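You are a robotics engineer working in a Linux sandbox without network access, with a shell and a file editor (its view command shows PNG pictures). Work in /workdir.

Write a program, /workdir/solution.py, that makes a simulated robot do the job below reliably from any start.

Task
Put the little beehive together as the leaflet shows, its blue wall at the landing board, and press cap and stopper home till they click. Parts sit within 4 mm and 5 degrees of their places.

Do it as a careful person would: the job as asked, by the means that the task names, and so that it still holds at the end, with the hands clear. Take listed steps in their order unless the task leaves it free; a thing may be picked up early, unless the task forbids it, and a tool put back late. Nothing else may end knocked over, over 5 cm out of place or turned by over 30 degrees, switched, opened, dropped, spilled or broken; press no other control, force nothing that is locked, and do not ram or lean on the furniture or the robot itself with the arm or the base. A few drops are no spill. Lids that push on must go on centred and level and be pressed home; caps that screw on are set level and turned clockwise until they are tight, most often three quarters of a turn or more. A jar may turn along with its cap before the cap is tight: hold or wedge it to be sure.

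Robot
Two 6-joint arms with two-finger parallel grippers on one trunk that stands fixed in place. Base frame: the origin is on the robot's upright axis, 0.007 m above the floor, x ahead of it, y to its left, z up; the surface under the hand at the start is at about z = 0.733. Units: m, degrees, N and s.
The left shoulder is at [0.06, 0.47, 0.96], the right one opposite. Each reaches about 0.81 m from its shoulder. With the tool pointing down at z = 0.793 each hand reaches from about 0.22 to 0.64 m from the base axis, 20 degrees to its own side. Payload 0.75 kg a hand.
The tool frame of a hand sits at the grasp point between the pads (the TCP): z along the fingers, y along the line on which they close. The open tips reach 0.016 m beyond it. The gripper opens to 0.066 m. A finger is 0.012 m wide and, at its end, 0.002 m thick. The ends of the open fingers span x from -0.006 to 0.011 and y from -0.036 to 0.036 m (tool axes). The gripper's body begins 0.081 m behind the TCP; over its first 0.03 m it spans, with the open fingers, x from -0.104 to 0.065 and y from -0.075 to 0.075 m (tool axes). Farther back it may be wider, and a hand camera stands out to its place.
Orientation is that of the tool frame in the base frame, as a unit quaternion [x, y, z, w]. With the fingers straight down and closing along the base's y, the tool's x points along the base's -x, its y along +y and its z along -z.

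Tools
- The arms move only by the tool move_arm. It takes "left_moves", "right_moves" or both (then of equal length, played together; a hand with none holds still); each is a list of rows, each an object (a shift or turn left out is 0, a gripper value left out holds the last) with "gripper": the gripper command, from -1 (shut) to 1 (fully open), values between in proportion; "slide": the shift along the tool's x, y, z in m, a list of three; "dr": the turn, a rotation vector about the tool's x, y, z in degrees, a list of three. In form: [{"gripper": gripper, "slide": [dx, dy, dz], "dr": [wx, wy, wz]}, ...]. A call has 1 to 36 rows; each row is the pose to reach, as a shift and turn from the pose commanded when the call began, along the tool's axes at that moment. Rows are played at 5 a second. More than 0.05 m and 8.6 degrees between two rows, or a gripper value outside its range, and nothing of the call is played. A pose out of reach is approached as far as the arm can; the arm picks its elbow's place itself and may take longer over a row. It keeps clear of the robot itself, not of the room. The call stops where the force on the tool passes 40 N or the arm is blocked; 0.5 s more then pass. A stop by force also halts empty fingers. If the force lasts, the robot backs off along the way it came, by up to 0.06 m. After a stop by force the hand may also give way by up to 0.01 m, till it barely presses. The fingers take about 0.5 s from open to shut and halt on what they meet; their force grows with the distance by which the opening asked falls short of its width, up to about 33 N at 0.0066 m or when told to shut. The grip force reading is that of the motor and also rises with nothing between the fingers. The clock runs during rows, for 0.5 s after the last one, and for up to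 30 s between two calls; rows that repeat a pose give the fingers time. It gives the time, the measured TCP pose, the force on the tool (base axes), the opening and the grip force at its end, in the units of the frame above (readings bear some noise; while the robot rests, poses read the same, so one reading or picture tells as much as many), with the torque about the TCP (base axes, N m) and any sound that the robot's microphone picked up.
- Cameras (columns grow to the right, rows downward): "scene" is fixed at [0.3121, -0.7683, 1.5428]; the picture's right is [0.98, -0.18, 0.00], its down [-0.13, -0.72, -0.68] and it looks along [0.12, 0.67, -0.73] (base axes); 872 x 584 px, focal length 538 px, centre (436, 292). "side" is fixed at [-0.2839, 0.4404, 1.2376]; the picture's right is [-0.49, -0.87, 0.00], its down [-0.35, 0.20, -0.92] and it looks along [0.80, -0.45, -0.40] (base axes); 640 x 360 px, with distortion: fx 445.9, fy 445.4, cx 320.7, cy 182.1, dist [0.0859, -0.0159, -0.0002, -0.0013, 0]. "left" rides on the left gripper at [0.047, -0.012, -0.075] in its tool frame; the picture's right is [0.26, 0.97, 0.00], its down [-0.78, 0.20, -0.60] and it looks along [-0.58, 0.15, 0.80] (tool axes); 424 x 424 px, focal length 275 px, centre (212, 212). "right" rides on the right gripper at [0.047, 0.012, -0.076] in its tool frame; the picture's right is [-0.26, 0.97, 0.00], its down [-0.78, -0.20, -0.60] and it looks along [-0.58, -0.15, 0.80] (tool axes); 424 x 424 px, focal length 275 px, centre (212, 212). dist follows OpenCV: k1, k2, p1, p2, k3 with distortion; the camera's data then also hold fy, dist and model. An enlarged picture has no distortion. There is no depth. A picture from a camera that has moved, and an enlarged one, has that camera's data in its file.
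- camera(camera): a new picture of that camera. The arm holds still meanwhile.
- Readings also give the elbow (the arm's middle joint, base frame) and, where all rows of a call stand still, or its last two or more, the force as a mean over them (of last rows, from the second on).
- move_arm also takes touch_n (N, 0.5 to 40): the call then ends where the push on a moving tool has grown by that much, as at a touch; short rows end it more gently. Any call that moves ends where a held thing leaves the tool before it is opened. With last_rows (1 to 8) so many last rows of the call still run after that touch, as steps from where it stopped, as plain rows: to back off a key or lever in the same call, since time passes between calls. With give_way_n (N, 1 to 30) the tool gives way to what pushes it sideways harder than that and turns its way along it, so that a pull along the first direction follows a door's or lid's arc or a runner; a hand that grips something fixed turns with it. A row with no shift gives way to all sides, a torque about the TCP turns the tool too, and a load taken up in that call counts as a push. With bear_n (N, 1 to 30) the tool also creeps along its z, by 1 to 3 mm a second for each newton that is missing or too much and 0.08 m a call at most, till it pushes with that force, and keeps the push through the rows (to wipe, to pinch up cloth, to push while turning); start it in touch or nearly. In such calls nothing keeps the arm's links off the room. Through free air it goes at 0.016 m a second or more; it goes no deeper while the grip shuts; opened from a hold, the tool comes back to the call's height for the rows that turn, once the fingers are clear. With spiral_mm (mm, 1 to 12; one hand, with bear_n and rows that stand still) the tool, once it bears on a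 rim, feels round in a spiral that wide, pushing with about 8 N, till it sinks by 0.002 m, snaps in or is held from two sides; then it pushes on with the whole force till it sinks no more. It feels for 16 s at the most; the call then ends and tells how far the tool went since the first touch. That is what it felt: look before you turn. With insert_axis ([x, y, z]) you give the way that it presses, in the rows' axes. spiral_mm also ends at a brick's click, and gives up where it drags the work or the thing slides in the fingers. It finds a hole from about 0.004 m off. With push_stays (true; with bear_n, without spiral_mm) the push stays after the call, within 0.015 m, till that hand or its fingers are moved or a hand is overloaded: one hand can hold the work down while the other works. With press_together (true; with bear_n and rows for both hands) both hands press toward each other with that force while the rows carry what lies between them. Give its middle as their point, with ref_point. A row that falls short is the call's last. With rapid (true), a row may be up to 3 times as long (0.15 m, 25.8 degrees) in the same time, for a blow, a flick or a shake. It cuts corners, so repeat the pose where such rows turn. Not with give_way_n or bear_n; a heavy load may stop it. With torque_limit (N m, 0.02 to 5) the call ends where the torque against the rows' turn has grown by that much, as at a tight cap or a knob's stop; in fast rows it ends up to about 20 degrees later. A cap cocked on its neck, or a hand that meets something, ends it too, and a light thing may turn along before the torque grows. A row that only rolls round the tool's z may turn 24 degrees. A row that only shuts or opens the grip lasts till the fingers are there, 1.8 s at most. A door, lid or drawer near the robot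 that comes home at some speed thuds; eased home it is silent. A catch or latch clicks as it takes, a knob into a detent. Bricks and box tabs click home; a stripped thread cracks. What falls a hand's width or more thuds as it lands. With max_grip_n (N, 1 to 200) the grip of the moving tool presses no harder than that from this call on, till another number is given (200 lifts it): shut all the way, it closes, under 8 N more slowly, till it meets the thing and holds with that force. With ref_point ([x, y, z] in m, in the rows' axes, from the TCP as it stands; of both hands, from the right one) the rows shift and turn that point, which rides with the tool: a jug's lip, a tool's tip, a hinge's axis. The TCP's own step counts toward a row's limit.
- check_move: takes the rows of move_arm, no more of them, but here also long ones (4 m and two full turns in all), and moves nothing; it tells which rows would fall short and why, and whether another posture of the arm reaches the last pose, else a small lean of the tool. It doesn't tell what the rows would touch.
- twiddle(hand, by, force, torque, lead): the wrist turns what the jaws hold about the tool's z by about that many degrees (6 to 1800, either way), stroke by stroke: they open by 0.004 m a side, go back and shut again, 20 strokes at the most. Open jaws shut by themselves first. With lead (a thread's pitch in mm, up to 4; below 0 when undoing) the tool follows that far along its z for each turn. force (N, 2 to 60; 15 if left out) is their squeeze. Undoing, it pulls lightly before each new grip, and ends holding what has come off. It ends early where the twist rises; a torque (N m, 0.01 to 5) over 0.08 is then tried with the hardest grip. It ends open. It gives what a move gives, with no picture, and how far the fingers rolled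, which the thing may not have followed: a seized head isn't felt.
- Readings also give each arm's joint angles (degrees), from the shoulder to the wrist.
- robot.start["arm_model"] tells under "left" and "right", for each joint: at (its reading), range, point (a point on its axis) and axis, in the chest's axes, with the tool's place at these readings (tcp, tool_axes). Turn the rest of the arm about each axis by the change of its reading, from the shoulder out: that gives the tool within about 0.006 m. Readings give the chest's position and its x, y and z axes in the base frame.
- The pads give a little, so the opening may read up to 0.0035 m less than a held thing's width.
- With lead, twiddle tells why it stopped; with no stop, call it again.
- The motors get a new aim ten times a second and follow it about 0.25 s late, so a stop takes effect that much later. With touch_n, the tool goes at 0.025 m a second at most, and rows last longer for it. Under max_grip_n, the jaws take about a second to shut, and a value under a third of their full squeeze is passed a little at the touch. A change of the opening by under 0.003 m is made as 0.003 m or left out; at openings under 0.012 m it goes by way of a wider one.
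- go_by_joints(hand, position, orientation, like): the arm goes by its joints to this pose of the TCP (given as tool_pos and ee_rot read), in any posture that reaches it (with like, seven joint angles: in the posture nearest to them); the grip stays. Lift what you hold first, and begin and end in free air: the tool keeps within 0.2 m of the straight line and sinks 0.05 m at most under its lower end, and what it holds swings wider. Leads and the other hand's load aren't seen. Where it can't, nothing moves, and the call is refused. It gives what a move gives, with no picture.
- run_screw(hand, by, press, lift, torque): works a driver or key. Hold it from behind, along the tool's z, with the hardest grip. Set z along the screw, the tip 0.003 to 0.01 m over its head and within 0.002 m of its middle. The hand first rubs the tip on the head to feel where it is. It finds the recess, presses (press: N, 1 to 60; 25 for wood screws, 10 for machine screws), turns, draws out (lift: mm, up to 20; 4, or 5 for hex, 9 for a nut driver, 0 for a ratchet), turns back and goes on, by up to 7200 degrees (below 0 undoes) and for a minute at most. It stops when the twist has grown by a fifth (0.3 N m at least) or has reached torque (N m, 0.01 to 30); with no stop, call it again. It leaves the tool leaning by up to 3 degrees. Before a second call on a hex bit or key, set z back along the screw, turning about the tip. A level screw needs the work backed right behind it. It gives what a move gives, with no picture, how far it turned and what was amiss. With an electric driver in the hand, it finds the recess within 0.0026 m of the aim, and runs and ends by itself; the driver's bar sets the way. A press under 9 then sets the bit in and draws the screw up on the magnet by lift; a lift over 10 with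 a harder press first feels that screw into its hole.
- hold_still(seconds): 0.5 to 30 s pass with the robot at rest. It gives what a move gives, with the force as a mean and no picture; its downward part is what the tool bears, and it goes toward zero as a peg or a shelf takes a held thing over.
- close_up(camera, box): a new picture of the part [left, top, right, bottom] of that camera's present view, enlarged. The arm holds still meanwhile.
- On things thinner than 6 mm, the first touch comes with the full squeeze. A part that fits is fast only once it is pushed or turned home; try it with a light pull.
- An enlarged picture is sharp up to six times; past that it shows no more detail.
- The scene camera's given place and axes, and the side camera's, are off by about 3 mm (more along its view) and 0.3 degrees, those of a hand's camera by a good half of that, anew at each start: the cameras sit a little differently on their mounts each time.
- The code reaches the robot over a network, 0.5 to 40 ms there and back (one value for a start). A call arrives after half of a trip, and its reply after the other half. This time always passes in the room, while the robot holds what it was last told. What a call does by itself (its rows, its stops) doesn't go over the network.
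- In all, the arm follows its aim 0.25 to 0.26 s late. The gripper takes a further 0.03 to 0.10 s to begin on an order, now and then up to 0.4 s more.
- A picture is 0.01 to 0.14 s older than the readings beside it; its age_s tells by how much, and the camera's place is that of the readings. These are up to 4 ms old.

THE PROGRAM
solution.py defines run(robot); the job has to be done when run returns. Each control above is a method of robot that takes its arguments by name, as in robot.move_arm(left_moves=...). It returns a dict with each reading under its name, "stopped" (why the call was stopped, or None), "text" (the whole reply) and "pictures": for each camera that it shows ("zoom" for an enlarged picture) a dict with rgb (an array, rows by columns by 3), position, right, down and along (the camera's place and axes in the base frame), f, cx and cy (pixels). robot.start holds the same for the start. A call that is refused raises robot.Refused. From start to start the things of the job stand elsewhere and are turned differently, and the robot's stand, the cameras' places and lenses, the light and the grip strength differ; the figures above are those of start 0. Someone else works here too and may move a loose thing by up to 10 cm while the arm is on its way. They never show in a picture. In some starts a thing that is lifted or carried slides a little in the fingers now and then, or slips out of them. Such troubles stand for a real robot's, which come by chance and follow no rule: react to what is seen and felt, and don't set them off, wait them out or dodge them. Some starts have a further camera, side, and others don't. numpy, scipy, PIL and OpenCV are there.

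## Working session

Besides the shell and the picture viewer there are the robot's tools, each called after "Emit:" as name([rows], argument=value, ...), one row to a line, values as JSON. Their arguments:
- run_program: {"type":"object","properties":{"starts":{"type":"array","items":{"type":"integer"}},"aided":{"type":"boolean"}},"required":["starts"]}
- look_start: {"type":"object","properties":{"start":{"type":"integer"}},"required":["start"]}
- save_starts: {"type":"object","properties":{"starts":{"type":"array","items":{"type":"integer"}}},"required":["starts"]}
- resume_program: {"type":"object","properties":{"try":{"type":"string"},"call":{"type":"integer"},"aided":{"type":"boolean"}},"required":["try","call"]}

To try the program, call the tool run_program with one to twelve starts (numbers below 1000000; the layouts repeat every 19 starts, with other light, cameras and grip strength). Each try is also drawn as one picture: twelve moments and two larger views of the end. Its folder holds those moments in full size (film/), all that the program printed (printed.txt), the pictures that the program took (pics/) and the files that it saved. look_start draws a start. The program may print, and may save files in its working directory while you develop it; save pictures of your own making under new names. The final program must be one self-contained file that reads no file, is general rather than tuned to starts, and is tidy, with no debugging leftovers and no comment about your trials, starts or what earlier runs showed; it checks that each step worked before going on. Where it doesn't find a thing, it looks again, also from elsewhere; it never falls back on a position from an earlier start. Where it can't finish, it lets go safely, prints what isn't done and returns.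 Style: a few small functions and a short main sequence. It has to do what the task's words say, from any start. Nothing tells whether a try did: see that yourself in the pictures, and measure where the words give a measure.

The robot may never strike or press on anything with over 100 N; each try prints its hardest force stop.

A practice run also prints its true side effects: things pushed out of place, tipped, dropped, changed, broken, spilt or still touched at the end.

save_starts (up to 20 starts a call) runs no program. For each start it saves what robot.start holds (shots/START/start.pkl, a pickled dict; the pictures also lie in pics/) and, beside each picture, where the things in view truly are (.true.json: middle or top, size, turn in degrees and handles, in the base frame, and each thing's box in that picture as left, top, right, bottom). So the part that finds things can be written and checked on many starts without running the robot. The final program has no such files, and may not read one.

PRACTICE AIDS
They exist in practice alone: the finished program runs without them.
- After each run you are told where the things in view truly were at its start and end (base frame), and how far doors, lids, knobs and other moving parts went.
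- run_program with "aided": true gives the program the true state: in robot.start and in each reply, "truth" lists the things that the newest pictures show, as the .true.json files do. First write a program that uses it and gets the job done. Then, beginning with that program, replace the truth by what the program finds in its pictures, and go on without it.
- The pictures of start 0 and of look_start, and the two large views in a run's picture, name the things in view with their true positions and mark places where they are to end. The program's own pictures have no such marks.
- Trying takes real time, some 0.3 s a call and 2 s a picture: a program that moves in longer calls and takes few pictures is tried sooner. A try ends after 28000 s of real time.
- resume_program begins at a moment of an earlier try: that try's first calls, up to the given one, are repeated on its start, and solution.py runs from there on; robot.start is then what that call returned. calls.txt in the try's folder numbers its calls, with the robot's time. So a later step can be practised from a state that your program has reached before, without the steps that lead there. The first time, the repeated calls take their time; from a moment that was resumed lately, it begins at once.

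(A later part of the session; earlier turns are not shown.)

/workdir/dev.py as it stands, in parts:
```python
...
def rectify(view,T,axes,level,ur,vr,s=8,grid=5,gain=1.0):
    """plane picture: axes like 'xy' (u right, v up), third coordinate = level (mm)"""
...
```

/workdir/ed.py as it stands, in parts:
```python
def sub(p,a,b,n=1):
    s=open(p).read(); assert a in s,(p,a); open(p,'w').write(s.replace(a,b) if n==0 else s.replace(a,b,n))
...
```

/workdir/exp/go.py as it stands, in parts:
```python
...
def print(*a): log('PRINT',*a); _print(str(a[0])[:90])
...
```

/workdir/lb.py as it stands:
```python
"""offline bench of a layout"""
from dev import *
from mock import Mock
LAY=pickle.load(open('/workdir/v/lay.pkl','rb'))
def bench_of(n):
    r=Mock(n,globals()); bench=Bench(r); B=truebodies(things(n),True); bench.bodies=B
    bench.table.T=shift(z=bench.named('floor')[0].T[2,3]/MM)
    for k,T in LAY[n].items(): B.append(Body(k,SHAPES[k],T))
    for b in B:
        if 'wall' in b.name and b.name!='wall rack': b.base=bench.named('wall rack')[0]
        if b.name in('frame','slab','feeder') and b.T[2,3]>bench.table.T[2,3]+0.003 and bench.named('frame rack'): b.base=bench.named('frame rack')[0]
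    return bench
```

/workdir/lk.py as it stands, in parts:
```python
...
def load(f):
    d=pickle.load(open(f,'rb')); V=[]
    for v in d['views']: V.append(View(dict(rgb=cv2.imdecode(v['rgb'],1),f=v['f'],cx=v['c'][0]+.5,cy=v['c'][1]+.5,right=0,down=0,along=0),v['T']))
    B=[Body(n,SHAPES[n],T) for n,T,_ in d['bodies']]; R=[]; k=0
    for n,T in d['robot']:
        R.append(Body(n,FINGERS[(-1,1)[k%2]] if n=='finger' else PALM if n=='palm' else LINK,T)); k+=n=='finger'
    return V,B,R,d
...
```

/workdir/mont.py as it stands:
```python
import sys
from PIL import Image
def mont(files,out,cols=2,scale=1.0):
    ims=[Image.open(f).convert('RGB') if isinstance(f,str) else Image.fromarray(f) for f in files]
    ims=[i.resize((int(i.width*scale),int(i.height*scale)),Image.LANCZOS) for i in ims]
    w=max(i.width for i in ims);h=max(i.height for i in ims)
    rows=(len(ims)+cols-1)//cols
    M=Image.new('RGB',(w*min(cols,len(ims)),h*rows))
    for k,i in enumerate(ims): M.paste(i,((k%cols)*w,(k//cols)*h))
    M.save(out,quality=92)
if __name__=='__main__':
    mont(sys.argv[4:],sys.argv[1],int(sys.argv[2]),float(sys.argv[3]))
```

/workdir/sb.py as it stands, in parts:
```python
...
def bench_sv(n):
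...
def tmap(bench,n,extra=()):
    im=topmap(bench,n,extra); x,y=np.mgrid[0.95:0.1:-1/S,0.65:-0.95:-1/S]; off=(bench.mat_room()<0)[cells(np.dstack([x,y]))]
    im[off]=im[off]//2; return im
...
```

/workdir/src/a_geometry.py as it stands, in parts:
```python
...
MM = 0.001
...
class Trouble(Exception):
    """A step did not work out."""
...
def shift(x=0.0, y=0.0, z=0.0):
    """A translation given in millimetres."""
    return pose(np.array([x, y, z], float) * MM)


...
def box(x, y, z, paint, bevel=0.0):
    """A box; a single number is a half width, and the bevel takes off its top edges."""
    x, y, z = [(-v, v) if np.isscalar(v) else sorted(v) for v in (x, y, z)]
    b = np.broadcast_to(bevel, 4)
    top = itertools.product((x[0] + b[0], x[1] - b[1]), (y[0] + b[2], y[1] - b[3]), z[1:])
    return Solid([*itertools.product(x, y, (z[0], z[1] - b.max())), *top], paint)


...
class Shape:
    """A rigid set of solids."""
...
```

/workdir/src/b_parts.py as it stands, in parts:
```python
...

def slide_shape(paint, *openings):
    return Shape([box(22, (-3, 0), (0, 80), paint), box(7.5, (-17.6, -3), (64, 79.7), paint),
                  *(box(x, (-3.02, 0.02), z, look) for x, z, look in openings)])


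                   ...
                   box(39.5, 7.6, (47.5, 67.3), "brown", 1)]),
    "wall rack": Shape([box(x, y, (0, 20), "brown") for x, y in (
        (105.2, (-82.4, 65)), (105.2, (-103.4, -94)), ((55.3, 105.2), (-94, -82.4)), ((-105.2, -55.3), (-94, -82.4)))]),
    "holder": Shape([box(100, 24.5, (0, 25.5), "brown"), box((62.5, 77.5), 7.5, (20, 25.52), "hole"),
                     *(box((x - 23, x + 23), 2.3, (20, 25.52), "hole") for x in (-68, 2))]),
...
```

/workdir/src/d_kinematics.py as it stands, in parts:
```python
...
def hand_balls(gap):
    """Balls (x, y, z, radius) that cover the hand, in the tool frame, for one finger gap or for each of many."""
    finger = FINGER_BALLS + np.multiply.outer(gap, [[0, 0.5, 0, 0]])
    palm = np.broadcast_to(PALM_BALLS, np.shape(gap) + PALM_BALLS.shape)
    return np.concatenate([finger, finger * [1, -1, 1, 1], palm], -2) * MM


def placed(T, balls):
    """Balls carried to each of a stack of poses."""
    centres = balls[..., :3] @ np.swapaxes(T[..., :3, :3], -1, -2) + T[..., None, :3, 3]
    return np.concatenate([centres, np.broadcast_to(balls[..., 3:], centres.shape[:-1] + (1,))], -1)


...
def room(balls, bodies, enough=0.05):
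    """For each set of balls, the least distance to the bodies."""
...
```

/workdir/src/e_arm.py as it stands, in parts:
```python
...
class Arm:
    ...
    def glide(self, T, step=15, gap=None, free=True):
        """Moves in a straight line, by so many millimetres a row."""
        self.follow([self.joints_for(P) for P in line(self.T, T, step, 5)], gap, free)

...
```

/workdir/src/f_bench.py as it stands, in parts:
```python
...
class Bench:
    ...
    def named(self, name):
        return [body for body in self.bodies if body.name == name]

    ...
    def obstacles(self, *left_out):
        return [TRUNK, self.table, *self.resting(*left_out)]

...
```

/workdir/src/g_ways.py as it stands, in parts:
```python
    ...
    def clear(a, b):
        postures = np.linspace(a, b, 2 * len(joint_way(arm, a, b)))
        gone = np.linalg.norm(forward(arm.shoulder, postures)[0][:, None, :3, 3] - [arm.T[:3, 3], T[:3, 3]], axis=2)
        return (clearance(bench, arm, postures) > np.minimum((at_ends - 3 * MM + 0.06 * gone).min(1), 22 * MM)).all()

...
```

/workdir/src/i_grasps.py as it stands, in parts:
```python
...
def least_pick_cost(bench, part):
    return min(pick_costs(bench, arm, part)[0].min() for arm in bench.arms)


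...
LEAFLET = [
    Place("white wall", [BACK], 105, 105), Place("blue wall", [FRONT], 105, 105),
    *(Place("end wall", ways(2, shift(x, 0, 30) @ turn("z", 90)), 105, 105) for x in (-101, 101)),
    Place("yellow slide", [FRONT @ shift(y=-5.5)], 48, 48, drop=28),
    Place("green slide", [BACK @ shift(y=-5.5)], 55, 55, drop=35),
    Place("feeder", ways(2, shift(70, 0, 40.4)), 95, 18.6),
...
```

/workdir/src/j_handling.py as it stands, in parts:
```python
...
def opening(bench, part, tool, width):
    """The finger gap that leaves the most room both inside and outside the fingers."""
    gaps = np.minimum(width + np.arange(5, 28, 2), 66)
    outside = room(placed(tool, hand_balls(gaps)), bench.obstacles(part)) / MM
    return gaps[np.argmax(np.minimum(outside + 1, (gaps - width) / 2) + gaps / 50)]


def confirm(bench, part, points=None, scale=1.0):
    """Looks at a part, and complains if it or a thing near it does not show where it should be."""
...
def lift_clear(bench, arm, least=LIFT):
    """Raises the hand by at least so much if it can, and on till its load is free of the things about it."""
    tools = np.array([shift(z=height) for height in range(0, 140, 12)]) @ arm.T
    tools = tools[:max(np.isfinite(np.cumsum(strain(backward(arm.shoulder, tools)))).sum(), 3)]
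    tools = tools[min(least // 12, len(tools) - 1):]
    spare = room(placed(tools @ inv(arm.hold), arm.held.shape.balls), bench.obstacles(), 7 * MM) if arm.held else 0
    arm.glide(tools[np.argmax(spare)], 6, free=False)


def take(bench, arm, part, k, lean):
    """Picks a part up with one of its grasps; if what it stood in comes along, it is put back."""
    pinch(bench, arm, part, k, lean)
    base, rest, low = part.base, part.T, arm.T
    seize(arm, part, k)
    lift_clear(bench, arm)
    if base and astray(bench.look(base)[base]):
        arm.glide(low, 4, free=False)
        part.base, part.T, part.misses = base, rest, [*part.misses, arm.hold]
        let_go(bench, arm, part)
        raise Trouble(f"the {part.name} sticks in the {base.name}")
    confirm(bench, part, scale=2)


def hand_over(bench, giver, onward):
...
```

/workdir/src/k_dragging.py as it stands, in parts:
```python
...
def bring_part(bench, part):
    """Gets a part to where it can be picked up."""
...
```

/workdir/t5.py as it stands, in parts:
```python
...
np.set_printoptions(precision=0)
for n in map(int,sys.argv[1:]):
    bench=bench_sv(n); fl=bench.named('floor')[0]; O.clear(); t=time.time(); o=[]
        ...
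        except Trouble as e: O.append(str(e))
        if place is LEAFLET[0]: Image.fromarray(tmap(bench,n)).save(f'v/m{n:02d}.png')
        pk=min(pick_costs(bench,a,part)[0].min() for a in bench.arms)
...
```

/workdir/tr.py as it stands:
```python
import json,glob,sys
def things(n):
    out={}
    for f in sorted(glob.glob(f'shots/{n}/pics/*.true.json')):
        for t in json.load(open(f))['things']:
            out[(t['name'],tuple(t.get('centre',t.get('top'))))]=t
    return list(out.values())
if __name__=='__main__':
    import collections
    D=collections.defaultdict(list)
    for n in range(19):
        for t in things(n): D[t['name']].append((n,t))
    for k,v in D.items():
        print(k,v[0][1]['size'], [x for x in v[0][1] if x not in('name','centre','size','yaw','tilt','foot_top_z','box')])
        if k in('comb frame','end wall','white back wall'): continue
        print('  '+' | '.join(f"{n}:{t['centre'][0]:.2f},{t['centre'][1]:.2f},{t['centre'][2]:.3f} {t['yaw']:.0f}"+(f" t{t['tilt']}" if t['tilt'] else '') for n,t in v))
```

View /workdir/runs/030_start98/film.png

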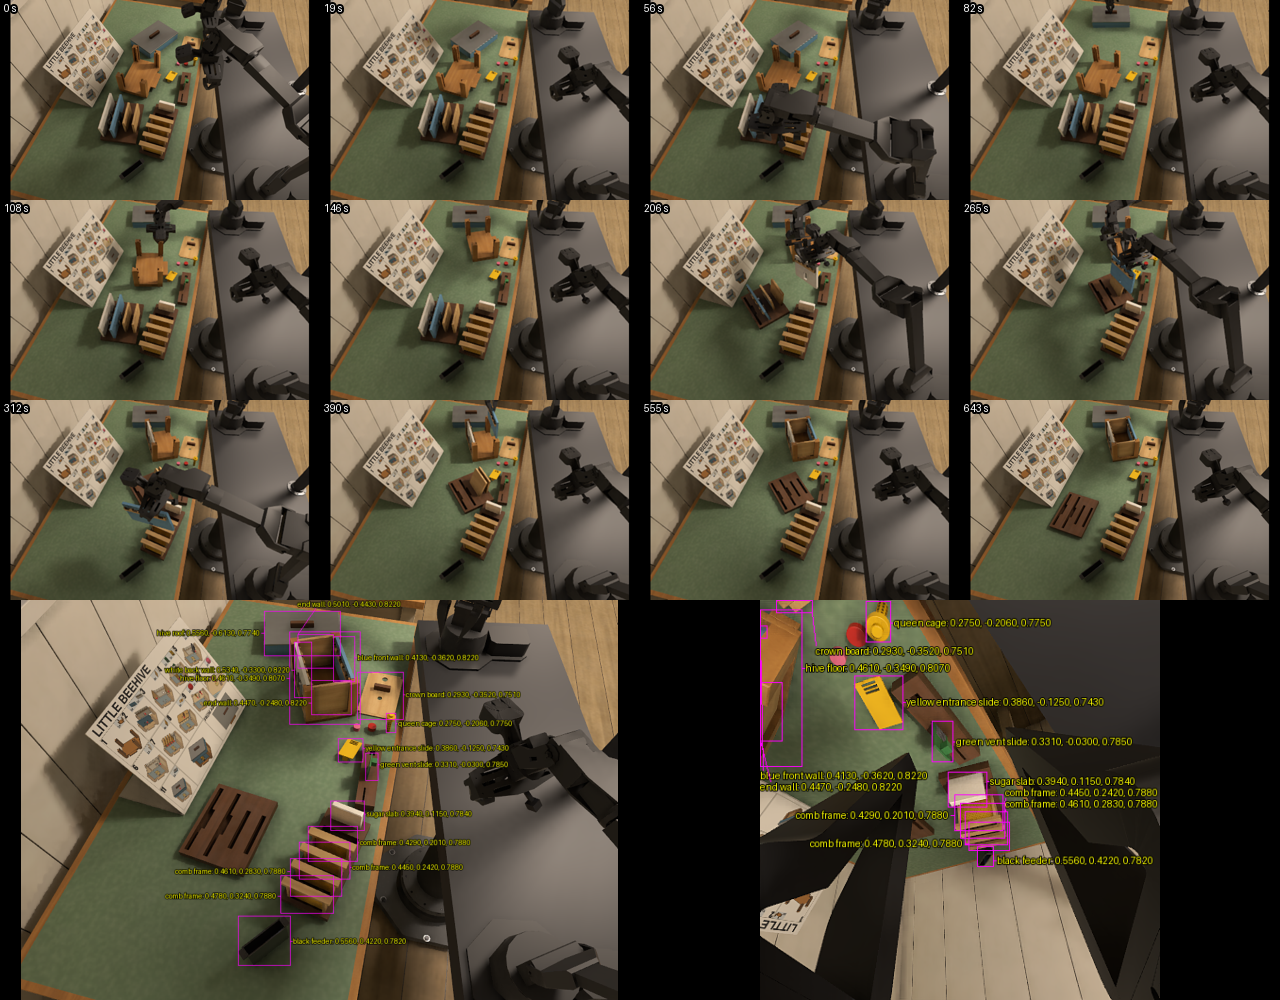

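```bash
cd /workdir && awk '{n=substr($1,2)+0} n>=333&&n<=362' runs/030_start98/log.txt | cut -c1-220; cat lk.py; sed -n 335,356p runs/030_start98/calls.txt | cut -c1-150
```

```text
[333 349] look white wall 0.36/575 moved [ 0.1  0.1  0.   0.  -0.1  0. ] 3 views all 0.39 cpu 0.5
[333 349]    SEATED white wall [-0.2  0.6 -0.4] [0.1 0.2 0.1] False
[333 349] SNAP FILL 1 blue wall call 333 clock 235.1
[335 351] look blue wall 0.51/429 moved [-0.7 -0.5  0.7 -0.1 -0.   0. ] 2 views all 0.48 cpu 0.3
[336 354] PINCH left blue wall lean 0 at [-35.   0.  95.] z [ 0.7  0.  -0.7] y [0. 1. 0.] 10.0 q [-20.9  53.4  55.9 -44.6  42.5  55.3]
[339 359] look blue wall 0.36/446 moved [-0.5  0.7  0.1 -0.   0.2  0. ] 2 views all 0.37 cpu 0.3
[342 360] look blue wall 0.35/392 moved [ 0.   0.2 -0.2  0.2  0.   0.1] 2 views all 0.36 cpu 0.2
[342 360] settle left 0 calls miss 0.33 [-0.2 -1.7 -1.7  0.   0.2  0.1]
[344 362] settle left 1 calls miss 0.48 [-0.7  0.3  0.1 -0.   0.1  0.5]
[345 363] SEIZE left gap 9.3
[351 368] look wall rack 0.49/209 moved [-0.4  0.2 -0.   0.   0.   0.1] 5 views all 0.34 cpu 0.4
[352 369] look blue wall 0.40/198 moved [ 4.4 -2.   1.6 -1.3 -2.2  0.8] 1 views all 0.42 cpu 0.1
[353 375] PINCH right blue wall lean 0 at [ 0.  0. 95.] z [-0.3  0.  -1. ] y [0. 1. 0.] 10.0 q [36.4 42.7 55.5 41.7 71.7 79.4]
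[359 389] look blue wall 0.35/1482 moved [ 15.4 -16.   -1.4  -7.7  -9.8  -3.6] left [-1.  -0.6 -0.5 -0.   0.2 -0.1] right [ 0.5  0.7  0.1 -0.  -0.1  0. ] 5 views all 0.24 cpu 1.0
[361 392] look frame rack 0.08/261 moved [-11.6  -2.4  -0.2   0.    0.   -1.9] right [ 0.3  0.6  0.3  0.  -0.1  0. ] 2 views all 0.16 cpu 0.5
[361 392] PRINT the frame rack is not where it was
[361 392] RECOVER
"""python3 lk.py RUNDIR [call numbers...] : overlays of looks"""
from dev import *
import os
def load(f):
    d=pickle.load(open(f,'rb')); V=[]
    for v in d['views']: V.append(View(dict(rgb=cv2.imdecode(v['rgb'],1),f=v['f'],cx=v['c'][0]+.5,cy=v['c'][1]+.5,right=0,down=0,along=0),v['T']))
    B=[Body(n,SHAPES[n],T) for n,T,_ in d['bodies']]; R=[]; k=0
    for n,T in d['robot']:
        R.append(Body(n,FINGERS[(-1,1)[k%2]] if n=='finger' else PALM if n=='palm' else LINK,T)); k+=n=='finger'
    return V,B,R,d
if __name__=='__main__':
    ims=[]
    for a in sys.argv[2:]:
        n,_,which=a.partition(':')
        V,B,R,d=load(f'{glob.glob("runs/"+sys.argv[1])[0]}/look{int(n):04d}.pkl')
        for k,v in enumerate(V):
            if which and str(k) not in which: continue
            im=overlay(v,B,R,spacing=4)
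            if im.shape[1]>500: im=cv2.resize(im[:,144:728],(424,424),interpolation=cv2.INTER_AREA)
            ims.append(im)
    if os.path.exists('v/a.jpg'): os.remove('v/a.jpg')
    mont(ims,'v/a.jpg',3 if len(ims)>4 else 2,float(os.environ.get('K',1)))
335 237.0 s close_up
336 241.8 s move_arm
337 247.3 s move_arm
338 247.3 s close_up
339 247.4 s camera
340 248.6 s move_arm
341 248.6 s close_up
342 248.7 s camera
343 250.0 s move_arm
344 251.0 s move_arm
345 252.2 s move_arm
346 253.7 s move_arm
347 253.7 s close_up
348 253.8 s camera
349 253.8 s close_up
350 253.9 s camera
351 254.0 s close_up
352 254.3 s close_up
353 257.9 s move_arm
354 264.6 s move_arm
355 264.7 s close_up
356 264.7 s camera
```

```bash
cd /workdir && awk '{n=substr($1,2)+0} n>=646&&n<=705' runs/030_start98/log.txt | cut -c1-200; python3 lk.py 030_start98 658 680
```

```text
[646 746] look end wall 0.41/449 moved [ 0.  -0.  -0.1 -0.  -0.  -0. ] 3 views all 0.43 cpu 0.6
[646 746]    SEATED end wall [-0.4 -0.5  0.1] [-0.   0.  -0.1] False
[646 746] SNAP TIDY call 646 clock 546.8
[646 748]    drag plan wall rack merit 0.0 from 59.0 [134.2 147.6 -34. ] 6 of 19 []
[647 753] PINCH left wall rack lean 0 at [  0.  -98.7  11. ] z [ 0.5  0.  -0.9] y [0. 1. 0.] 9.4 q [-51.2  55.   64.   -7.4  31.4  13. ]
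[653 757] look wall rack 0.46/806 moved [ 0.2 -0.2 -0.3  0.   0.   0. ] 5 views all 0.41 cpu 0.5
[658 760] look wall rack 0.42/676 moved [-0.1  0.   0.   0.   0.  -0. ] 4 views all 0.41 cpu 0.4
[658 760] settle left 0 calls miss 0.42 [-1.3 -2.2 -1.6  0.2  0.1 -0.5]
[661 762] settle left 2 calls miss 10.32 [ -6.2   3.7 -13.3   1.2   1.3   0.3]
[661 762] PRINT the fingers do not get round the wall rack
[661 762] RECOVER
[669 770] look floor 0.30/831 moved [ 0.2  0.2  0.   0.   0.  -0. ] 4 views all 0.34 cpu 0.6
[669 772]    drag plan wall rack merit 0.0 from 59.0 [127.3 146.8 -51.3] 13 of 19 []
[669 772] PINCH left wall rack lean 0 at [  0.  -98.7  11. ] z [ 0.5  0.  -0.9] y [0. 1. 0.] 9.4 q [-51.2  55.3  63.5  -7.3  31.6  12.8]
[674 777] look wall rack 0.47/752 moved [ 0.9 -1.1 -0.2  0.   0.   0.2] 4 views all 0.43 cpu 0.4
[679 781] look wall rack 0.42/680 moved [-0.3  0.1  0.   0.   0.  -0. ] 4 views all 0.41 cpu 0.4
[679 781] settle left 0 calls miss 0.25 [-0.8 -1.  -1.3  0.3  0.2  0. ]
[682 783] settle left 2 calls miss 10.47 [ -6.5   3.2 -13.5   1.2   1.3  -0.1]
[682 783] PRINT the fingers do not get round the wall rack
[682 783] RECOVER
[690 791] look floor 0.30/833 moved [ 0.2  0.2 -0.   0.   0.  -0.1] 4 views all 0.34 cpu 0.6
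[690 793]    drag plan wall rack merit 42.4 from 59.1 [158.1 136.  -34.1] 17 of 17 []
[690 793] PINCH left wall rack lean 5 at [  0.  -98.2  11. ] z [ 0.5  0.1 -0.9] y [0.  1.  0.1] 9.4 q [-52.9  55.5  63.3   2.9  30.9   4.9]
[695 799] look wall rack 0.47/842 moved [ 0.7 -0.8 -0.2  0.   0.   0.1] 4 views all 0.44 cpu 0.4
[700 802] look wall rack 0.43/753 moved [-0.1  0.1  0.   0.   0.   0. ] 4 views all 0.43 cpu 0.4
[700 802] settle left 0 calls miss 0.57 [ 0.2  0.1 -2.4  0.   0.1 -0. ]
[703 804] settle left 2 calls miss 2.37 [ 2.   2.6 -1.3  0.3  0.2 -0.1]
[705 807]    pulled [-12.6   8.5   5.8] gap 9.0 lead 5.0 short (17+15j)Traceback (most recent call last):
  File "/workdir/lk.py", line 15, in <module>
    V,B,R,d=load(f'{glob.glob("runs/"+sys.argv[1])[0]}/look{int(n):04d}.pkl')
            ~~~~^^^^^^^^^^^^^^^^^^^^^^^^^^^^^^^^^^^^^^^^^^^^^^^^^^^^^^^^^^^^^
  File "/workdir/lk.py", line 5, in load
    d=pickle.load(open(f,'rb')); V=[]
                  ~~~~^^^^^^^^
FileNotFoundError: [Errno 2] No such file or directory: 'runs/030_start98/look0680.pkl'
```

```bash
cd /workdir && python3 lk.py 030_start98 658 700:01
```

```text
(no output)
```

View /workdir/v/a.jpg

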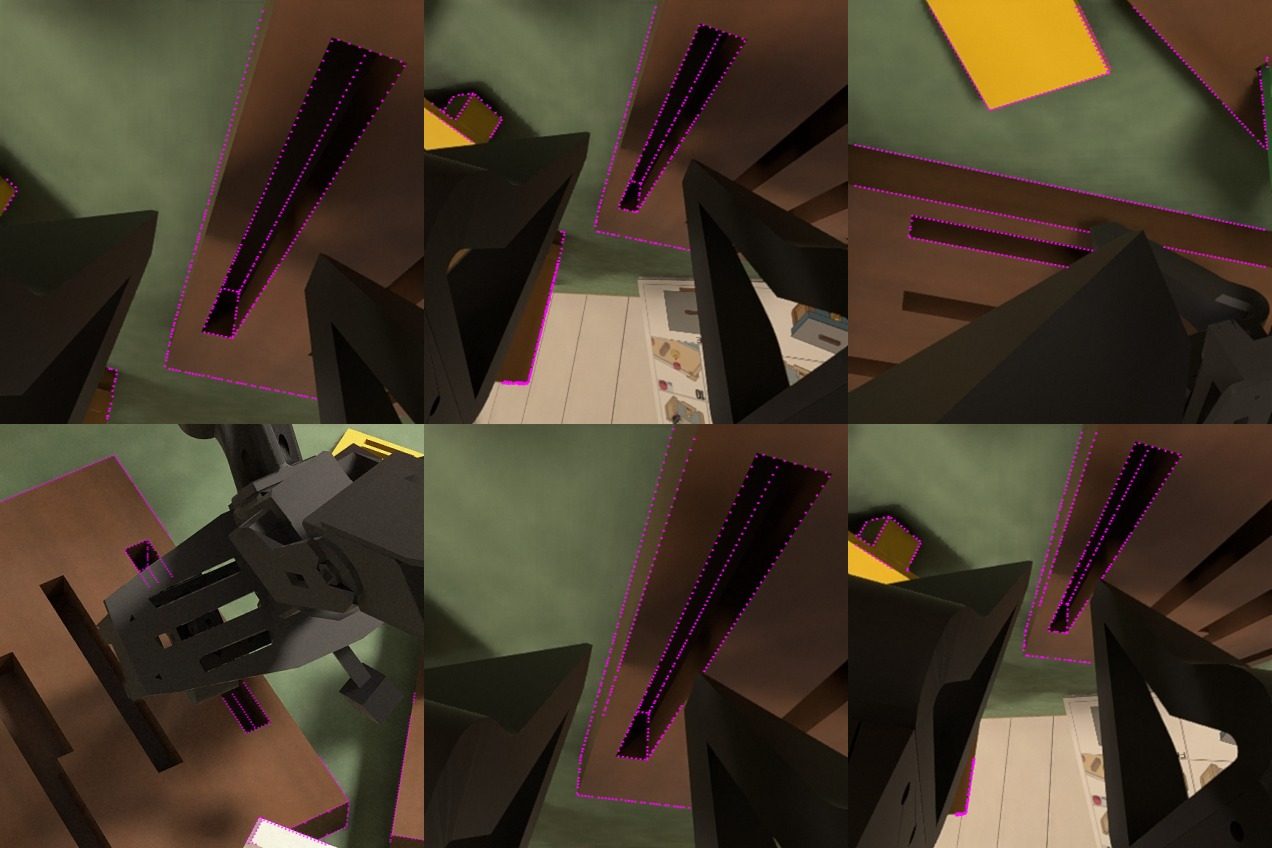

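```bash
cd /workdir && grep -n "def rectify" -A12 dev.py; grep -n "def room" -A22 src/a_geometry.py src/d_kinematics.py | head -70; grep -n "class Body" -A16 src/a_geometry.py; grep -n "class Shape" -A40 src/a_geometry.py
```

```text
14:def rectify(view,T,axes,level,ur,vr,s=8,grid=5,gain=1.0):
15-    """plane picture: axes like 'xy' (u right, v up), third coordinate = level (mm)"""
16-    i,j=['xyz'.index(a) for a in axes];k=3-i-j
17-    u=np.arange(ur[0],ur[1],1/s);v=np.arange(vr[1],vr[0],-1/s)
18-    P=np.zeros((len(v),len(u),3));P[...,i]=u[None];P[...,j]=v[:,None];P[...,k]=level
19-    px=view.project(apply(T,P*MM))[0].astype(np.float32)
20-    im=cv2.remap(view.rgb,px,None,cv2.INTER_CUBIC); im=np.clip(im*gain,0,255).astype(np.uint8)
21-    for a in range(int(np.ceil(ur[0]/grid))*grid,int(ur[1]),grid):
22-        x=int(round((a-ur[0])*s))
23-        for b in range(int(np.ceil(vr[0]/grid))*grid,int(vr[1]),grid):
24-            y=int(round((vr[1]-b)*s)); cv2.drawMarker(im,(x,y),(0,255,255),cv2.MARKER_CROSS,5 if a%(2*grid)==0 and b%(2*grid)==0 else 2)
25-            if b%(2*grid)==0: cv2.putText(im,str(b),(0,y+4),0,0.4,(255,255,255),1)
26-        if a%(2*grid)==0: cv2.putText(im,str(a),(x-9,10),0,0.4,(255,255,255),1)
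src/d_kinematics.py:108:def room(balls, bodies, enough=0.05):
src/d_kinematics.py-109-    """For each set of balls, the least distance to the bodies."""
src/d_kinematics.py-110-    flat = balls.reshape(-1, 4)
src/d_kinematics.py-111-    least = np.full(len(flat), enough)
src/d_kinematics.py-112-    for body in bodies:
src/d_kinematics.py-113-        shape = body.shape
src/d_kinematics.py-114-        local = (flat[:, :3] - body.T[:3, 3]) @ body.T[:3, :3]
src/d_kinematics.py-115-        near = np.nonzero((np.abs(local - shape.middle) - (shape.high - shape.middle)).max(1) < flat[:, 3] + enough)[0]
src/d_kinematics.py-116-        local, radius, best = local[near], flat[near, 3], least[near]
src/d_kinematics.py-117-        for middle, half in shape.blocks if len(near) else ():
src/d_kinematics.py-118-            d = np.abs(local - middle) - half
src/d_kinematics.py-119-            best = np.minimum(best, np.linalg.norm(np.maximum(d, 0), axis=1) + np.minimum(d.max(1), 0) - radius)
src/d_kinematics.py-120-        least[near] = best
src/d_kinematics.py-121-    return least.reshape(balls.shape[:-1]).min(-1)
src/d_kinematics.py-122-
src/d_kinematics.py-123-
src/d_kinematics.py:124:def room_between(a, b):
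src/d_kinematics.py-125-    """The least distance between sets of balls."""
src/d_kinematics.py-126-    p, q = a[..., :3], b[..., :3]
src/d_kinematics.py-127-    square = (p * p).sum(-1)[..., :, None] + (q * q).sum(-1)[..., None, :] - 2 * p @ np.swapaxes(q, -1, -2)
src/d_kinematics.py-128-    return (np.sqrt(np.abs(square)) - a[..., :, None, 3] - b[..., None, :, 3]).min((-1, -2))
158:class Body:
159-    """A shape at a pose in the base frame; its base is the body or the arm that bears it."""
160-
161-    def __init__(self, name, shape, T, base=None):
162-        self.name, self.shape, self.T, self.base = name, shape, T, base
163-        self.home, self.misses = None, []  # where it was before it was first handled, and the grasps that have failed on it
164-
165-    @property
166-    def middle(self):
167-        return apply(self.T, self.shape.middle)
168-
169-    @property
170-    def corners(self):
171-        return apply(self.T, self.shape.corners)
172-
173-
174-def move(group, T):
141:class Shape:
142-    """A rigid set of solids."""
143-
144-    def __init__(self, solids):
145-        self.solids = solids
146-        self.corners = np.vstack([s.corners for s in solids])
147-        self.low, self.high = self.corners.min(0), self.corners.max(0)
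148-        self.middle, self.radius = (self.low + self.high) / 2, np.linalg.norm(self.high - self.low) / 2
149-        self.edges = np.vstack([s.edge_points() for s in solids])
150-        self.rank = np.arange(len(self.edges)) * 0.618034 % 1
151-        self.blocks = [((s.corners.max(0) + s.corners.min(0)) / 2, np.ptp(s.corners, axis=0) / 2) for s in solids]
152-        points = np.vstack([self.corners, self.edges[:, :3]])
153-        points = points[np.argsort(-np.linalg.norm((points - self.middle) / (self.high - self.low), axis=1))]
154-        points = points[np.unique(np.floor((points - self.middle) / (14 * MM)), axis=0, return_index=True)[1]]
155-        self.balls = np.c_[points, np.zeros(len(points))]
156-
157-
158-class Body:
159-    """A shape at a pose in the base frame; its base is the body or the arm that bears it."""
160-
161-    def __init__(self, name, shape, T, base=None):
162-        self.name, self.shape, self.T, self.base = name, shape, T, base
163-        self.home, self.misses = None, []  # where it was before it was first handled, and the grasps that have failed on it
164-
165-    @property
166-    def middle(self):
167-        return apply(self.T, self.shape.middle)
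168-
169-    @property
170-    def corners(self):
171-        return apply(self.T, self.shape.corners)
172-
173-
174-def move(group, T):
175-    """Gives the first body this pose, and takes the others along."""
176-    M = T @ inv(group[0].T)
177-    for body in group:
178-        body.T = M @ body.T
```

```bash
cd /workdir && cat > r_.py <<'E'
from lk import *
ims=[]
for f in ('runs/030_start98/look0669.pkl','runs/030_start100/look0696.pkl'):
    V,B,R,d=load(f); rk=[b for b in B if b.name=='wall rack'][0]
    ims.append(rectify(V[-1],rk.T,'xy',20,(-112,112),(-110,72),s=3,grid=10,gain=1.8))
mont(ims,'v/a.jpg',2,1)
E
python3 r_.py
```

```text
(no output)
```

View /workdir/v/a.jpg

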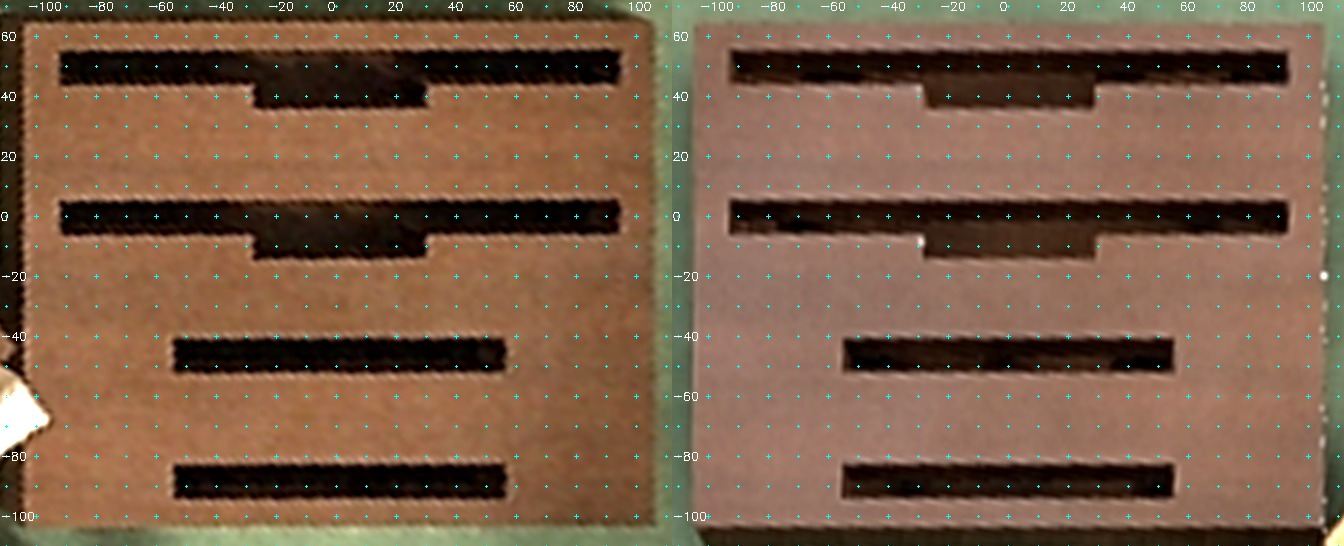

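```bash
cd /workdir && cat > /tmp/e.py <<'E'
from ed import *
sub(B,'''    "wall rack": Shape([box(x, y, (0, 20), "brown") for x, y in (
        (105.2, (-82.4, 65)), (105.2, (-103.4, -94)), ((55.3, 105.2), (-94, -82.4)), ((-105.2, -55.3), (-94, -82.4)))]),
''','''    "wall rack": wall_rack_shape(),
''')
sub(B,'''def slide_shape(''','''def wall_rack_shape():
    """Only the nearest pocket is hollow, for a finger to go in."""
    wood = ((105.2, (-82.4, 65)), (105.2, (-103.4, -94)), ((55.3, 105.2), (-94, -82.4)), ((-105.2, -55.3), (-94, -82.4)))
    pockets = ((55.3, (-52.1, -40.5)), (93.3, 5.8), (29.2, (-13.8, 0)), (93.3, (44.3, 55.9)), (29.2, (36.3, 50)))
    return Shape([*(box(x, y, (0, 20), "brown") for x, y in wood), *(box(x, y, (19, 20.02), "hole") for x, y in pockets)])


def slide_shape(''')
sub(J,'''    outside = room(placed(tool, hand_balls(gaps)), bench.obstacles(part)) / MM
    return gaps[np.argmax(np.minimum(outside + 1, (gaps - width) / 2) + gaps / 50)]
''','''    balls = placed(tool, hand_balls(gaps))
    outside, own = room(balls, bench.obstacles(part)) / MM, room(balls, [part] if part else []) / MM
    inside = (gaps - width) / 2 - 2 * (np.maximum.accumulate(own) - own)
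    return gaps[np.argmax(np.minimum(outside + 1, inside) + gaps / 50)]
''')
sub(J,'''bench.obstacles(), 7 * MM) if arm.held else 0
    arm.glide(tools[np.argmax(spare)], 6, free=False)
''','''bench.obstacles(), 20 * MM) if arm.held else 0
    if least or np.argmax(spare):
        arm.glide(tools[np.argmax(spare)], 6, free=False)
''')
sub(J,'''        raise Trouble(f"the {part.name} sticks in the {base.name}")
    confirm(bench, part, scale=2)
''','''        raise Trouble(f"the {part.name} sticks in the {base.name}")
    confirm(bench, part, scale=2)
    lift_clear(bench, arm, 0)
''')
E
PYTHONPATH=$PYTHONPATH:/workdir python3 /tmp/e.py; cat ed.py sb.py tm.py; cat src/d_kinematics.py | sed -n 1,107p
```

```text
def sub(p,a,b,n=1):
    s=open(p).read(); assert a in s,(p,a); open(p,'w').write(s.replace(a,b) if n==0 else s.replace(a,b,n))
def cut(p,a,b,new):
    s=open(p).read(); i=s.index(a); j=s.index(b,i) if b else len(s); open(p,'w').write(s[:i]+new+s[j:])
A,B,C,D,E,F,G,H,I,J,K,L=['src/%s.py'%n for n in 'a_geometry b_parts c_vision d_kinematics e_arm f_bench g_ways h_finding i_grasps j_handling k_dragging l_main'.split()]
"""offline bench from the offline survey"""
from tm import *
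from rp import Replay
def bench_sv(n):
    r=Replay(n); m=Mock(n,globals()); m.start=r.start; m.st={k:v for k,v in m.start.items() if k!='pictures'}
    m.aim={h:pose(m.st[h+'_tool_pos'],Rotation.from_quat(m.st[h+'_ee_rot']).as_matrix()) for h in('left','right')}
    bench=Bench(m); B,bench.mat,bench.table.T,L,E=pickle.load(open(f'/workdir/v/sv{n}.pkl','rb'))
    r.goto(bench,0); bench.lens=View(r.pic); bench.lens.T=L
    bench.bodies=[Body(k,SHAPES[k],T) for k,T,_ in B]
    for b,(_,_,k) in zip(bench.bodies,B): b.base=None if k is None else bench.bodies[k]
    for a,e in zip(bench.arms,E): a.errors=e
    for b in bench.bodies: bench.mat|=footprint(b.shape,[b.T])
    return bench
def tmap(bench,n,extra=()):
    im=topmap(bench,n,extra); x,y=np.mgrid[0.95:0.1:-1/S,0.65:-0.95:-1/S]; off=(bench.mat_room()<0)[cells(np.dstack([x,y]))]
    im[off]=im[off]//2; return im
if __name__=='__main__':
    os.remove('v/a.jpg'); mont([tmap(bench_sv(int(n)),n) for n in sys.argv[1:]],'v/a.jpg',3,1)
from lb import *
import os
S=330
def P(p): p=np.atleast_2d(p); return np.int32(np.c_[(0.65-p[:,1])*S,(0.95-p[:,0])*S])
def topmap(bench,n,extra=()):
    x,y=np.mgrid[0.95:0.1:-1/S,0.65:-0.95:-1/S]; G=np.dstack([x,y,x*0+bench.table.T[2,3]])
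    im=cv2.remap(bench.lens.rgb,bench.lens.project(G)[0].astype(np.float32),None,cv2.INTER_LINEAR)
    for b in [*bench.bodies,*extra]:
        if not b.base: cv2.polylines(im,[cv2.convexHull(P(apply(b.T,b.shape.corners)))],True,(255,255,0) if b in extra else (255,0,255),1)
    for a in bench.arms:
        for r in (0.5,0.6): cv2.circle(im,tuple(P(a.shoulder)[0].tolist()),int(r*S),(0,255,255),1)
    cv2.putText(im,str(n),(5,20),0,0.7,(255,255,255),2); return im
if __name__=='__main__':
    os.remove('v/a.jpg'); mont([topmap(bench_of(int(n)),n) for n in sys.argv[1:]],'v/a.jpg',3,1)
# ---------------------------------------------------------------- kinematics

UPPER_ARM, FOREARM, HAND_LENGTH, CRANK = 0.3059, 0.3, 0.1998, 11.31 * DEG
LIMITS = np.array([[-175, -104, 11.31, -175, -105, -175], [175, 70, 178, 175, 126, 175]]) * DEG
STIFFNESS = np.array([150, 265, 230, 45, 50, 15])  # N m per radian


def about(axis, angles):
    """A stack of rotations about one axis."""
    i, j = {"y": (2, 0), "z": (0, 1)}[axis]
    R = np.broadcast_to(np.eye(3), np.shape(angles) + (3, 3)).copy()
    R[..., i, i] = R[..., j, j] = np.cos(angles)
    R[..., j, i] = np.sin(angles)
    R[..., i, j] = -R[..., j, i]
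    return R


def forward(shoulder, q):
    """Tool poses, elbows and wrists for a stack of joint angles."""
    q = np.moveaxis(np.asarray(q), -1, 0)
    waist = about("z", q[0])
    elbow = shoulder + UPPER_ARM * (waist @ about("y", q[1] + CRANK))[..., 2]
    forearm = waist @ about("y", q[1] + q[2])
    wrist = elbow + FOREARM * forearm[..., 2]
    T = np.broadcast_to(np.eye(4), q.shape[1:] + (4, 4)).copy()
    T[..., :3, :3] = forearm @ about("z", q[3]) @ about("y", q[4]) @ about("z", q[5])
    T[..., :3, 3] = wrist + HAND_LENGTH * T[..., :3, 2]
    return T, elbow, wrist


def backward(shoulder, T):
    """Joint angles, elbow up, for a stack of tool poses; an elbow at its limit means out of reach."""
    w = T[..., :3, 3] - HAND_LENGTH * T[..., :3, 2] - shoulder
    span = (w * w).sum(-1)
    bend = np.arccos(np.clip((span - UPPER_ARM ** 2 - FOREARM ** 2) / (2 * UPPER_ARM * FOREARM), -1, 1))
    q0 = np.arctan2(w[..., 1], w[..., 0])
    q1 = (np.arctan2(np.hypot(w[..., 0], w[..., 1]), w[..., 2]) - CRANK
          - np.arctan2(FOREARM * np.sin(bend), UPPER_ARM + FOREARM * np.cos(bend)))
    R = np.swapaxes(about("z", q0) @ about("y", q1 + bend + CRANK), -1, -2) @ T[..., :3, :3]
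    return np.stack([q0, q1, bend + CRANK, np.arctan2(R[..., 1, 2], R[..., 0, 2]),
                     np.arccos(np.clip(R[..., 2, 2], -1, 1)), np.arctan2(R[..., 2, 1], -R[..., 2, 0])], -1)


def jacobian(shoulder, q):
    T = forward(shoulder, np.vstack([q, q + 1e-5 * np.eye(6)]))[0]
    return np.array([offset(T[0], moved) for moved in T[1:]]).T / 1e-5


def strain(q):
    """How awkward postures are; infinite for those that the arm cannot or should not take."""
    d = q / DEG
    allowed = (((q > LIMITS[0] + 3 * DEG) & (q < LIMITS[1] - 3 * DEG)).all(-1) & (d[..., 2] > 29)
               & (d[..., 2] < 162) & (d[..., 4] > 15) & (np.abs(d[..., 3]) < 135) & (np.abs(d[..., 0]) < 110))
    cost = ((np.maximum(55 - d[..., 2], 0) / 20) ** 2 + (np.maximum(35 - d[..., 4], 0) / 15) ** 2
            + (np.maximum(d[..., 1] - 60, 0) / 6) ** 2 + (np.maximum(d[..., 4] - 112, 0) / 8) ** 2
            + (np.maximum(np.abs(d[..., 5]) - 155, 0) / 12) ** 2 + (d[..., 3] / 200) ** 2 + (d[..., 5] / 400) ** 2)
    return np.where(allowed, cost, np.inf)


# ---------------------------------------------------------------- the robot's own shape (millimetres)

def finger_tip(sign, half_gap, paint):
    sections = ((16.5, (-1.9, 8.0), (0, 1.3)), (-27.5, (-17.6, 16.8), (4.3, 21.1)))
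    return Solid([(x, sign * (half_gap + y), z) for z, xs, ys in sections for x in xs for y in ys], paint)


def finger_root(sign, half_gap):
    sections = ((-27, (-18, 17), (4, 21.5)), (-45, (-24, 28), (5, 25)), (-72, (-20, 22), (5, 25)))
    return Solid([(x, sign * (half_gap + y), z) for z, xs, ys in sections for x in xs for y in ys], "robot")


OPEN_FINGERS = Shape([part for s in (-1, 1) for part in (finger_tip(s, 33, "black"), finger_root(s, 33))])
FINGERS = {s: Shape([finger_tip(s, 0, "robot"), finger_root(s, 0)]) for s in (-1, 1)}
PALM = Shape([box(18, 76, (-100, -73), "robot"), box((-38, 22), 40, (-225, -100), "robot"),
              box((18, 65), 22, (-95, -70), "robot"), box((-114, -38), 25, (-135, -90), "robot")])
LINK = Shape([box(30, 30, (-30, 330), "robot")])
PINCH = np.array([3.0, 0.0, 15.0])
FINGER_BALLS = np.array([(x, y, z, r) for z, r, y, xs in (
    (15, 1.5, 0.9, (-0.5, 6.5)), (10, 2, 2.4, (-2, 7)), (4, 3, 4.1, (-3.5, 2, 7.5)), (-3, 4, 6, (-5, 1.5, 8)),
    (-11, 6, 8.2, (-6, 1, 8)), (-21, 8, 11, (-8, 8)), (-33, 11, 13.5, (-10, 10)), (-47, 13, 15, (-14, 0, 16)),
    (-64, 14, 15, (-9, 9))) for x in xs])
PALM_BALLS = np.array([(0, y, -87, 24) for y in range(-63, 64, 21)] + [
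    (32, 0, -86, 22), (52, -11, -82, 18), (52, 11, -82, 18), (-10, 0, -120, 42), (-8, 0, -160, 48), (0, 0, -200, 52),
    (-55, 0, -118, 24), (-82, -8, -114, 27), (-82, 8, -114, 27), (-97, -8, -108, 26), (-97, 8, -108, 26)])


def hand_balls(gap):
    """Balls (x, y, z, radius) that cover the hand, in the tool frame, for one finger gap or for each of many."""
    finger = FINGER_BALLS + np.multiply.outer(gap, [[0, 0.5, 0, 0]])
    palm = np.broadcast_to(PALM_BALLS, np.shape(gap) + PALM_BALLS.shape)
    return np.concatenate([finger, finger * [1, -1, 1, 1], palm], -2) * MM


def placed(T, balls):
    """Balls carried to each of a stack of poses."""
    centres = balls[..., :3] @ np.swapaxes(T[..., :3, :3], -1, -2) + T[..., None, :3, 3]
    return np.concatenate([centres, np.broadcast_to(balls[..., 3:], centres.shape[:-1] + (1,))], -1)


def arm_balls(shoulder, q, hand):
    """Balls that cover the whole arm, for a stack of postures."""
    T, elbow, wrist = forward(shoulder, q)
    share = np.linspace(0, 0.85, 6)[:, None]
    links = np.concatenate([elbow[:, None] + share * (end - elbow)[:, None] for end in (wrist, shoulder)], 1)
    return np.concatenate([placed(T, hand), np.concatenate([links, np.full_like(links[..., :1], 0.045)], -1)], 1)
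```

```bash
cd /workdir && python3 sb.py 9 11 14 18 4 1; (python3 t5.py 9 11 > /tmp/a.txt & python3 t5.py 14 18 > /tmp/b.txt; wait; cat /tmp/a.txt /tmp/b.txt)
```

```text
9 32s d 0.51 white 5>1 | blue  inf>0 | rack 28 4 
    floor merit 21.5 [-71 -7 21] 7 of 7  [gree 1] [yell 1] right floor z118 lean 5 
    wall rack merit 12.1 [-29 1 -4] 2 of 2  left end wall z90 lean 18
11 29s d 0.43 white inf>0 | blue  inf>0 | end w inf>0 | end w inf>0 | rack 114 51 
    floor merit 12.7 [-157 -194 24] 18 of 18  [roof 0] [yell 1] right floor z118 lean 0 
    wall rack merit 54.1 [ 82 87 -66] 5 of 15  left end wall z90 lean 32 
    wall rack merit 22.4 [ 35 90 -45] 5 of 12  left end wall z90 lean 25 
    wall rack merit 21.3 [ -1 77 -25] 2 of 7  left end wall z90 lean 32
14 29s d 0.49 rack 238 107 
    floor merit 25.9 [-158 -163 -2] 19 of 19  [roof 9] [stop 0] [yell 0] [cage 0] [gree 1] [cap 1] right floor z118 lean 0 
    wall rack merit 16.7 [ -57 -147 47] 8 of 15  [cage 0] left end wall z90 lean 18 
    wall rack merit 16.4 [-50 -41 22] 4 of 6  left end wall z90 lean 18 
    wall rack merit 7.8 [-115 -61 60] 6 of 15  [cage 0] left white wall z95 lean 18 
    wall rack merit 7.5 [-79 -21 41] 9 of 9  left white wall z95 lean -18
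18 31s d 0.47 white inf>0 | blue  inf>0 | end w inf>0 | end w inf>0 | rack 115 58 
    floor merit 14.8 [-108 -103 -63] 18 of 18  [cap 1] right floor z118 lean 10 
    wall rack merit 110.6 [ 60 94 -69] 4 of 15  left end wall z90 lean 39 
    wall rack merit 112.7 [ 47 68 -50] 5 of 11  left end wall z90 lean 32 
    wall rack merit 114.6 [ 19 43 -27] 2 of 6  left end wall z90 lean 25 
    wall rack merit 117.9 [ 3 26 -13] 2 of 3  left end wall z90 lean 32
```

View /workdir/v/a.jpg

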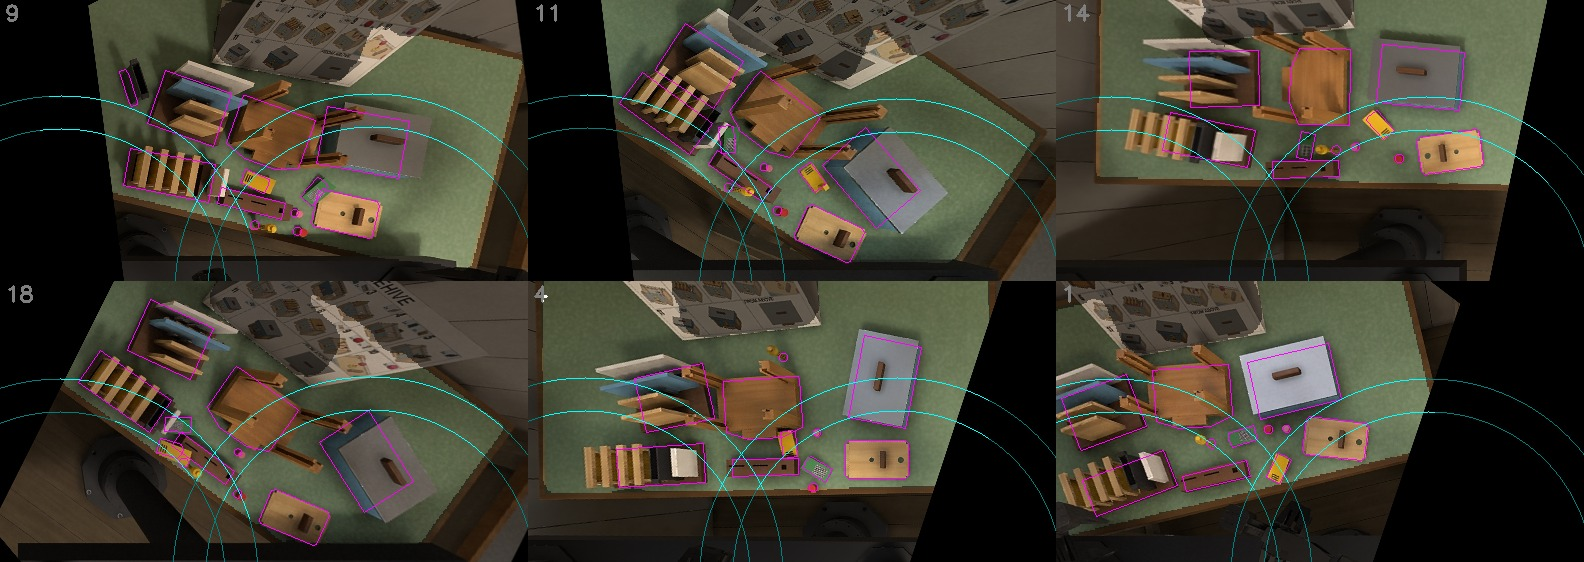

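```bash
cd /workdir && cat > t12.py <<'E'
"""rack planning without the floor"""
exec(open('t5.py').read().split("for n in map")[0])
for n in map(int,sys.argv[1:]):
    bench=bench_sv(n); fl=bench.floor; fl.T=shift(x=900)@fl.T; O.clear(); o=[]
    for place in LEAFLET[:4]:
        part=max([b for b in bench.named(place.name) if b.base is not fl],key=lambda b:b.T[0,3])
        try: bring_part(bench,part)
        except Trouble as e: O.append(str(e))
        if place is LEAFLET[0]: Image.fromarray(tmap(bench,n)).save(f'v/m{n:02d}.png')
        o.append('%.0f'%least_pick_cost(bench,part)); part.T=fl.T; part.base=fl
    print(n,o,*['\n    '+re.sub(r"cost \S+ merit |\['.*'\]|\[\]|\.(?=[ \]])",'',' '.join(x.split())) for x in O])
E
(python3 t12.py 9 11 5 > /tmp/a.txt 2>&1 & python3 t12.py 14 18 15 > /tmp/b.txt 2>&1; wait; cat /tmp/a.txt /tmp/b.txt); python3 mont.py v/a.jpg 3 1 v/m{09,11,05,14,18,15}.png
```

```text
9 ['1', '1', '0', '0'] 
    wall rack merit 6.4 from 46.3 [-52 -88 -16] 3 of 7  right blue wall z95 lean 18 
    wall rack merit 6.1 from 11.9 [-22 -56 -18] 5 of 5  right white wall z60 lean -18
11 ['inf', 'inf', 'inf', 'inf'] 
    wall rack merit 52.9 from 232.7 [ 85 100 -67] 4 of 16  left end wall z90 lean 32 
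    wall rack merit 21.2 from 240.4 [ 38 112 -53] 7 of 14  left end wall z90 lean 32
5 ['0', '0', '0', '0'] 
    wall rack merit 5.8 from 116.2 [ 13 114 -63] 14 of 14  left end wall z90 lean 18
14 ['3', '3', '3', '3'] 
    wall rack merit 17.4 from 157.8 [ -50 -145 46] 9 of 15  left end wall z90 lean 18 
    wall rack merit 16.7 from 55.3 [-35 -23 18] 5 of 5  left blue wall z95 lean 18
18 ['1', '1', '0', '0'] 
    wall rack merit 16.6 from 277.0 [-137 -161 66] 7 of 19  left end wall z90 lean 39 
    wall rack merit 14.9 from 201.3 [-94 -98 44] 10 of 12  left end wall z90 lean 18 
    wall rack merit 8.1 from 15.4 [-85 -51 55] 9 of 12  left white wall z95 lean 18
15 ['0', '0', '0', '0'] 
    wall rack merit 5.3 from 12.8 [ 30 78 -49] 11 of 11  left end wall z90 lean 18
```

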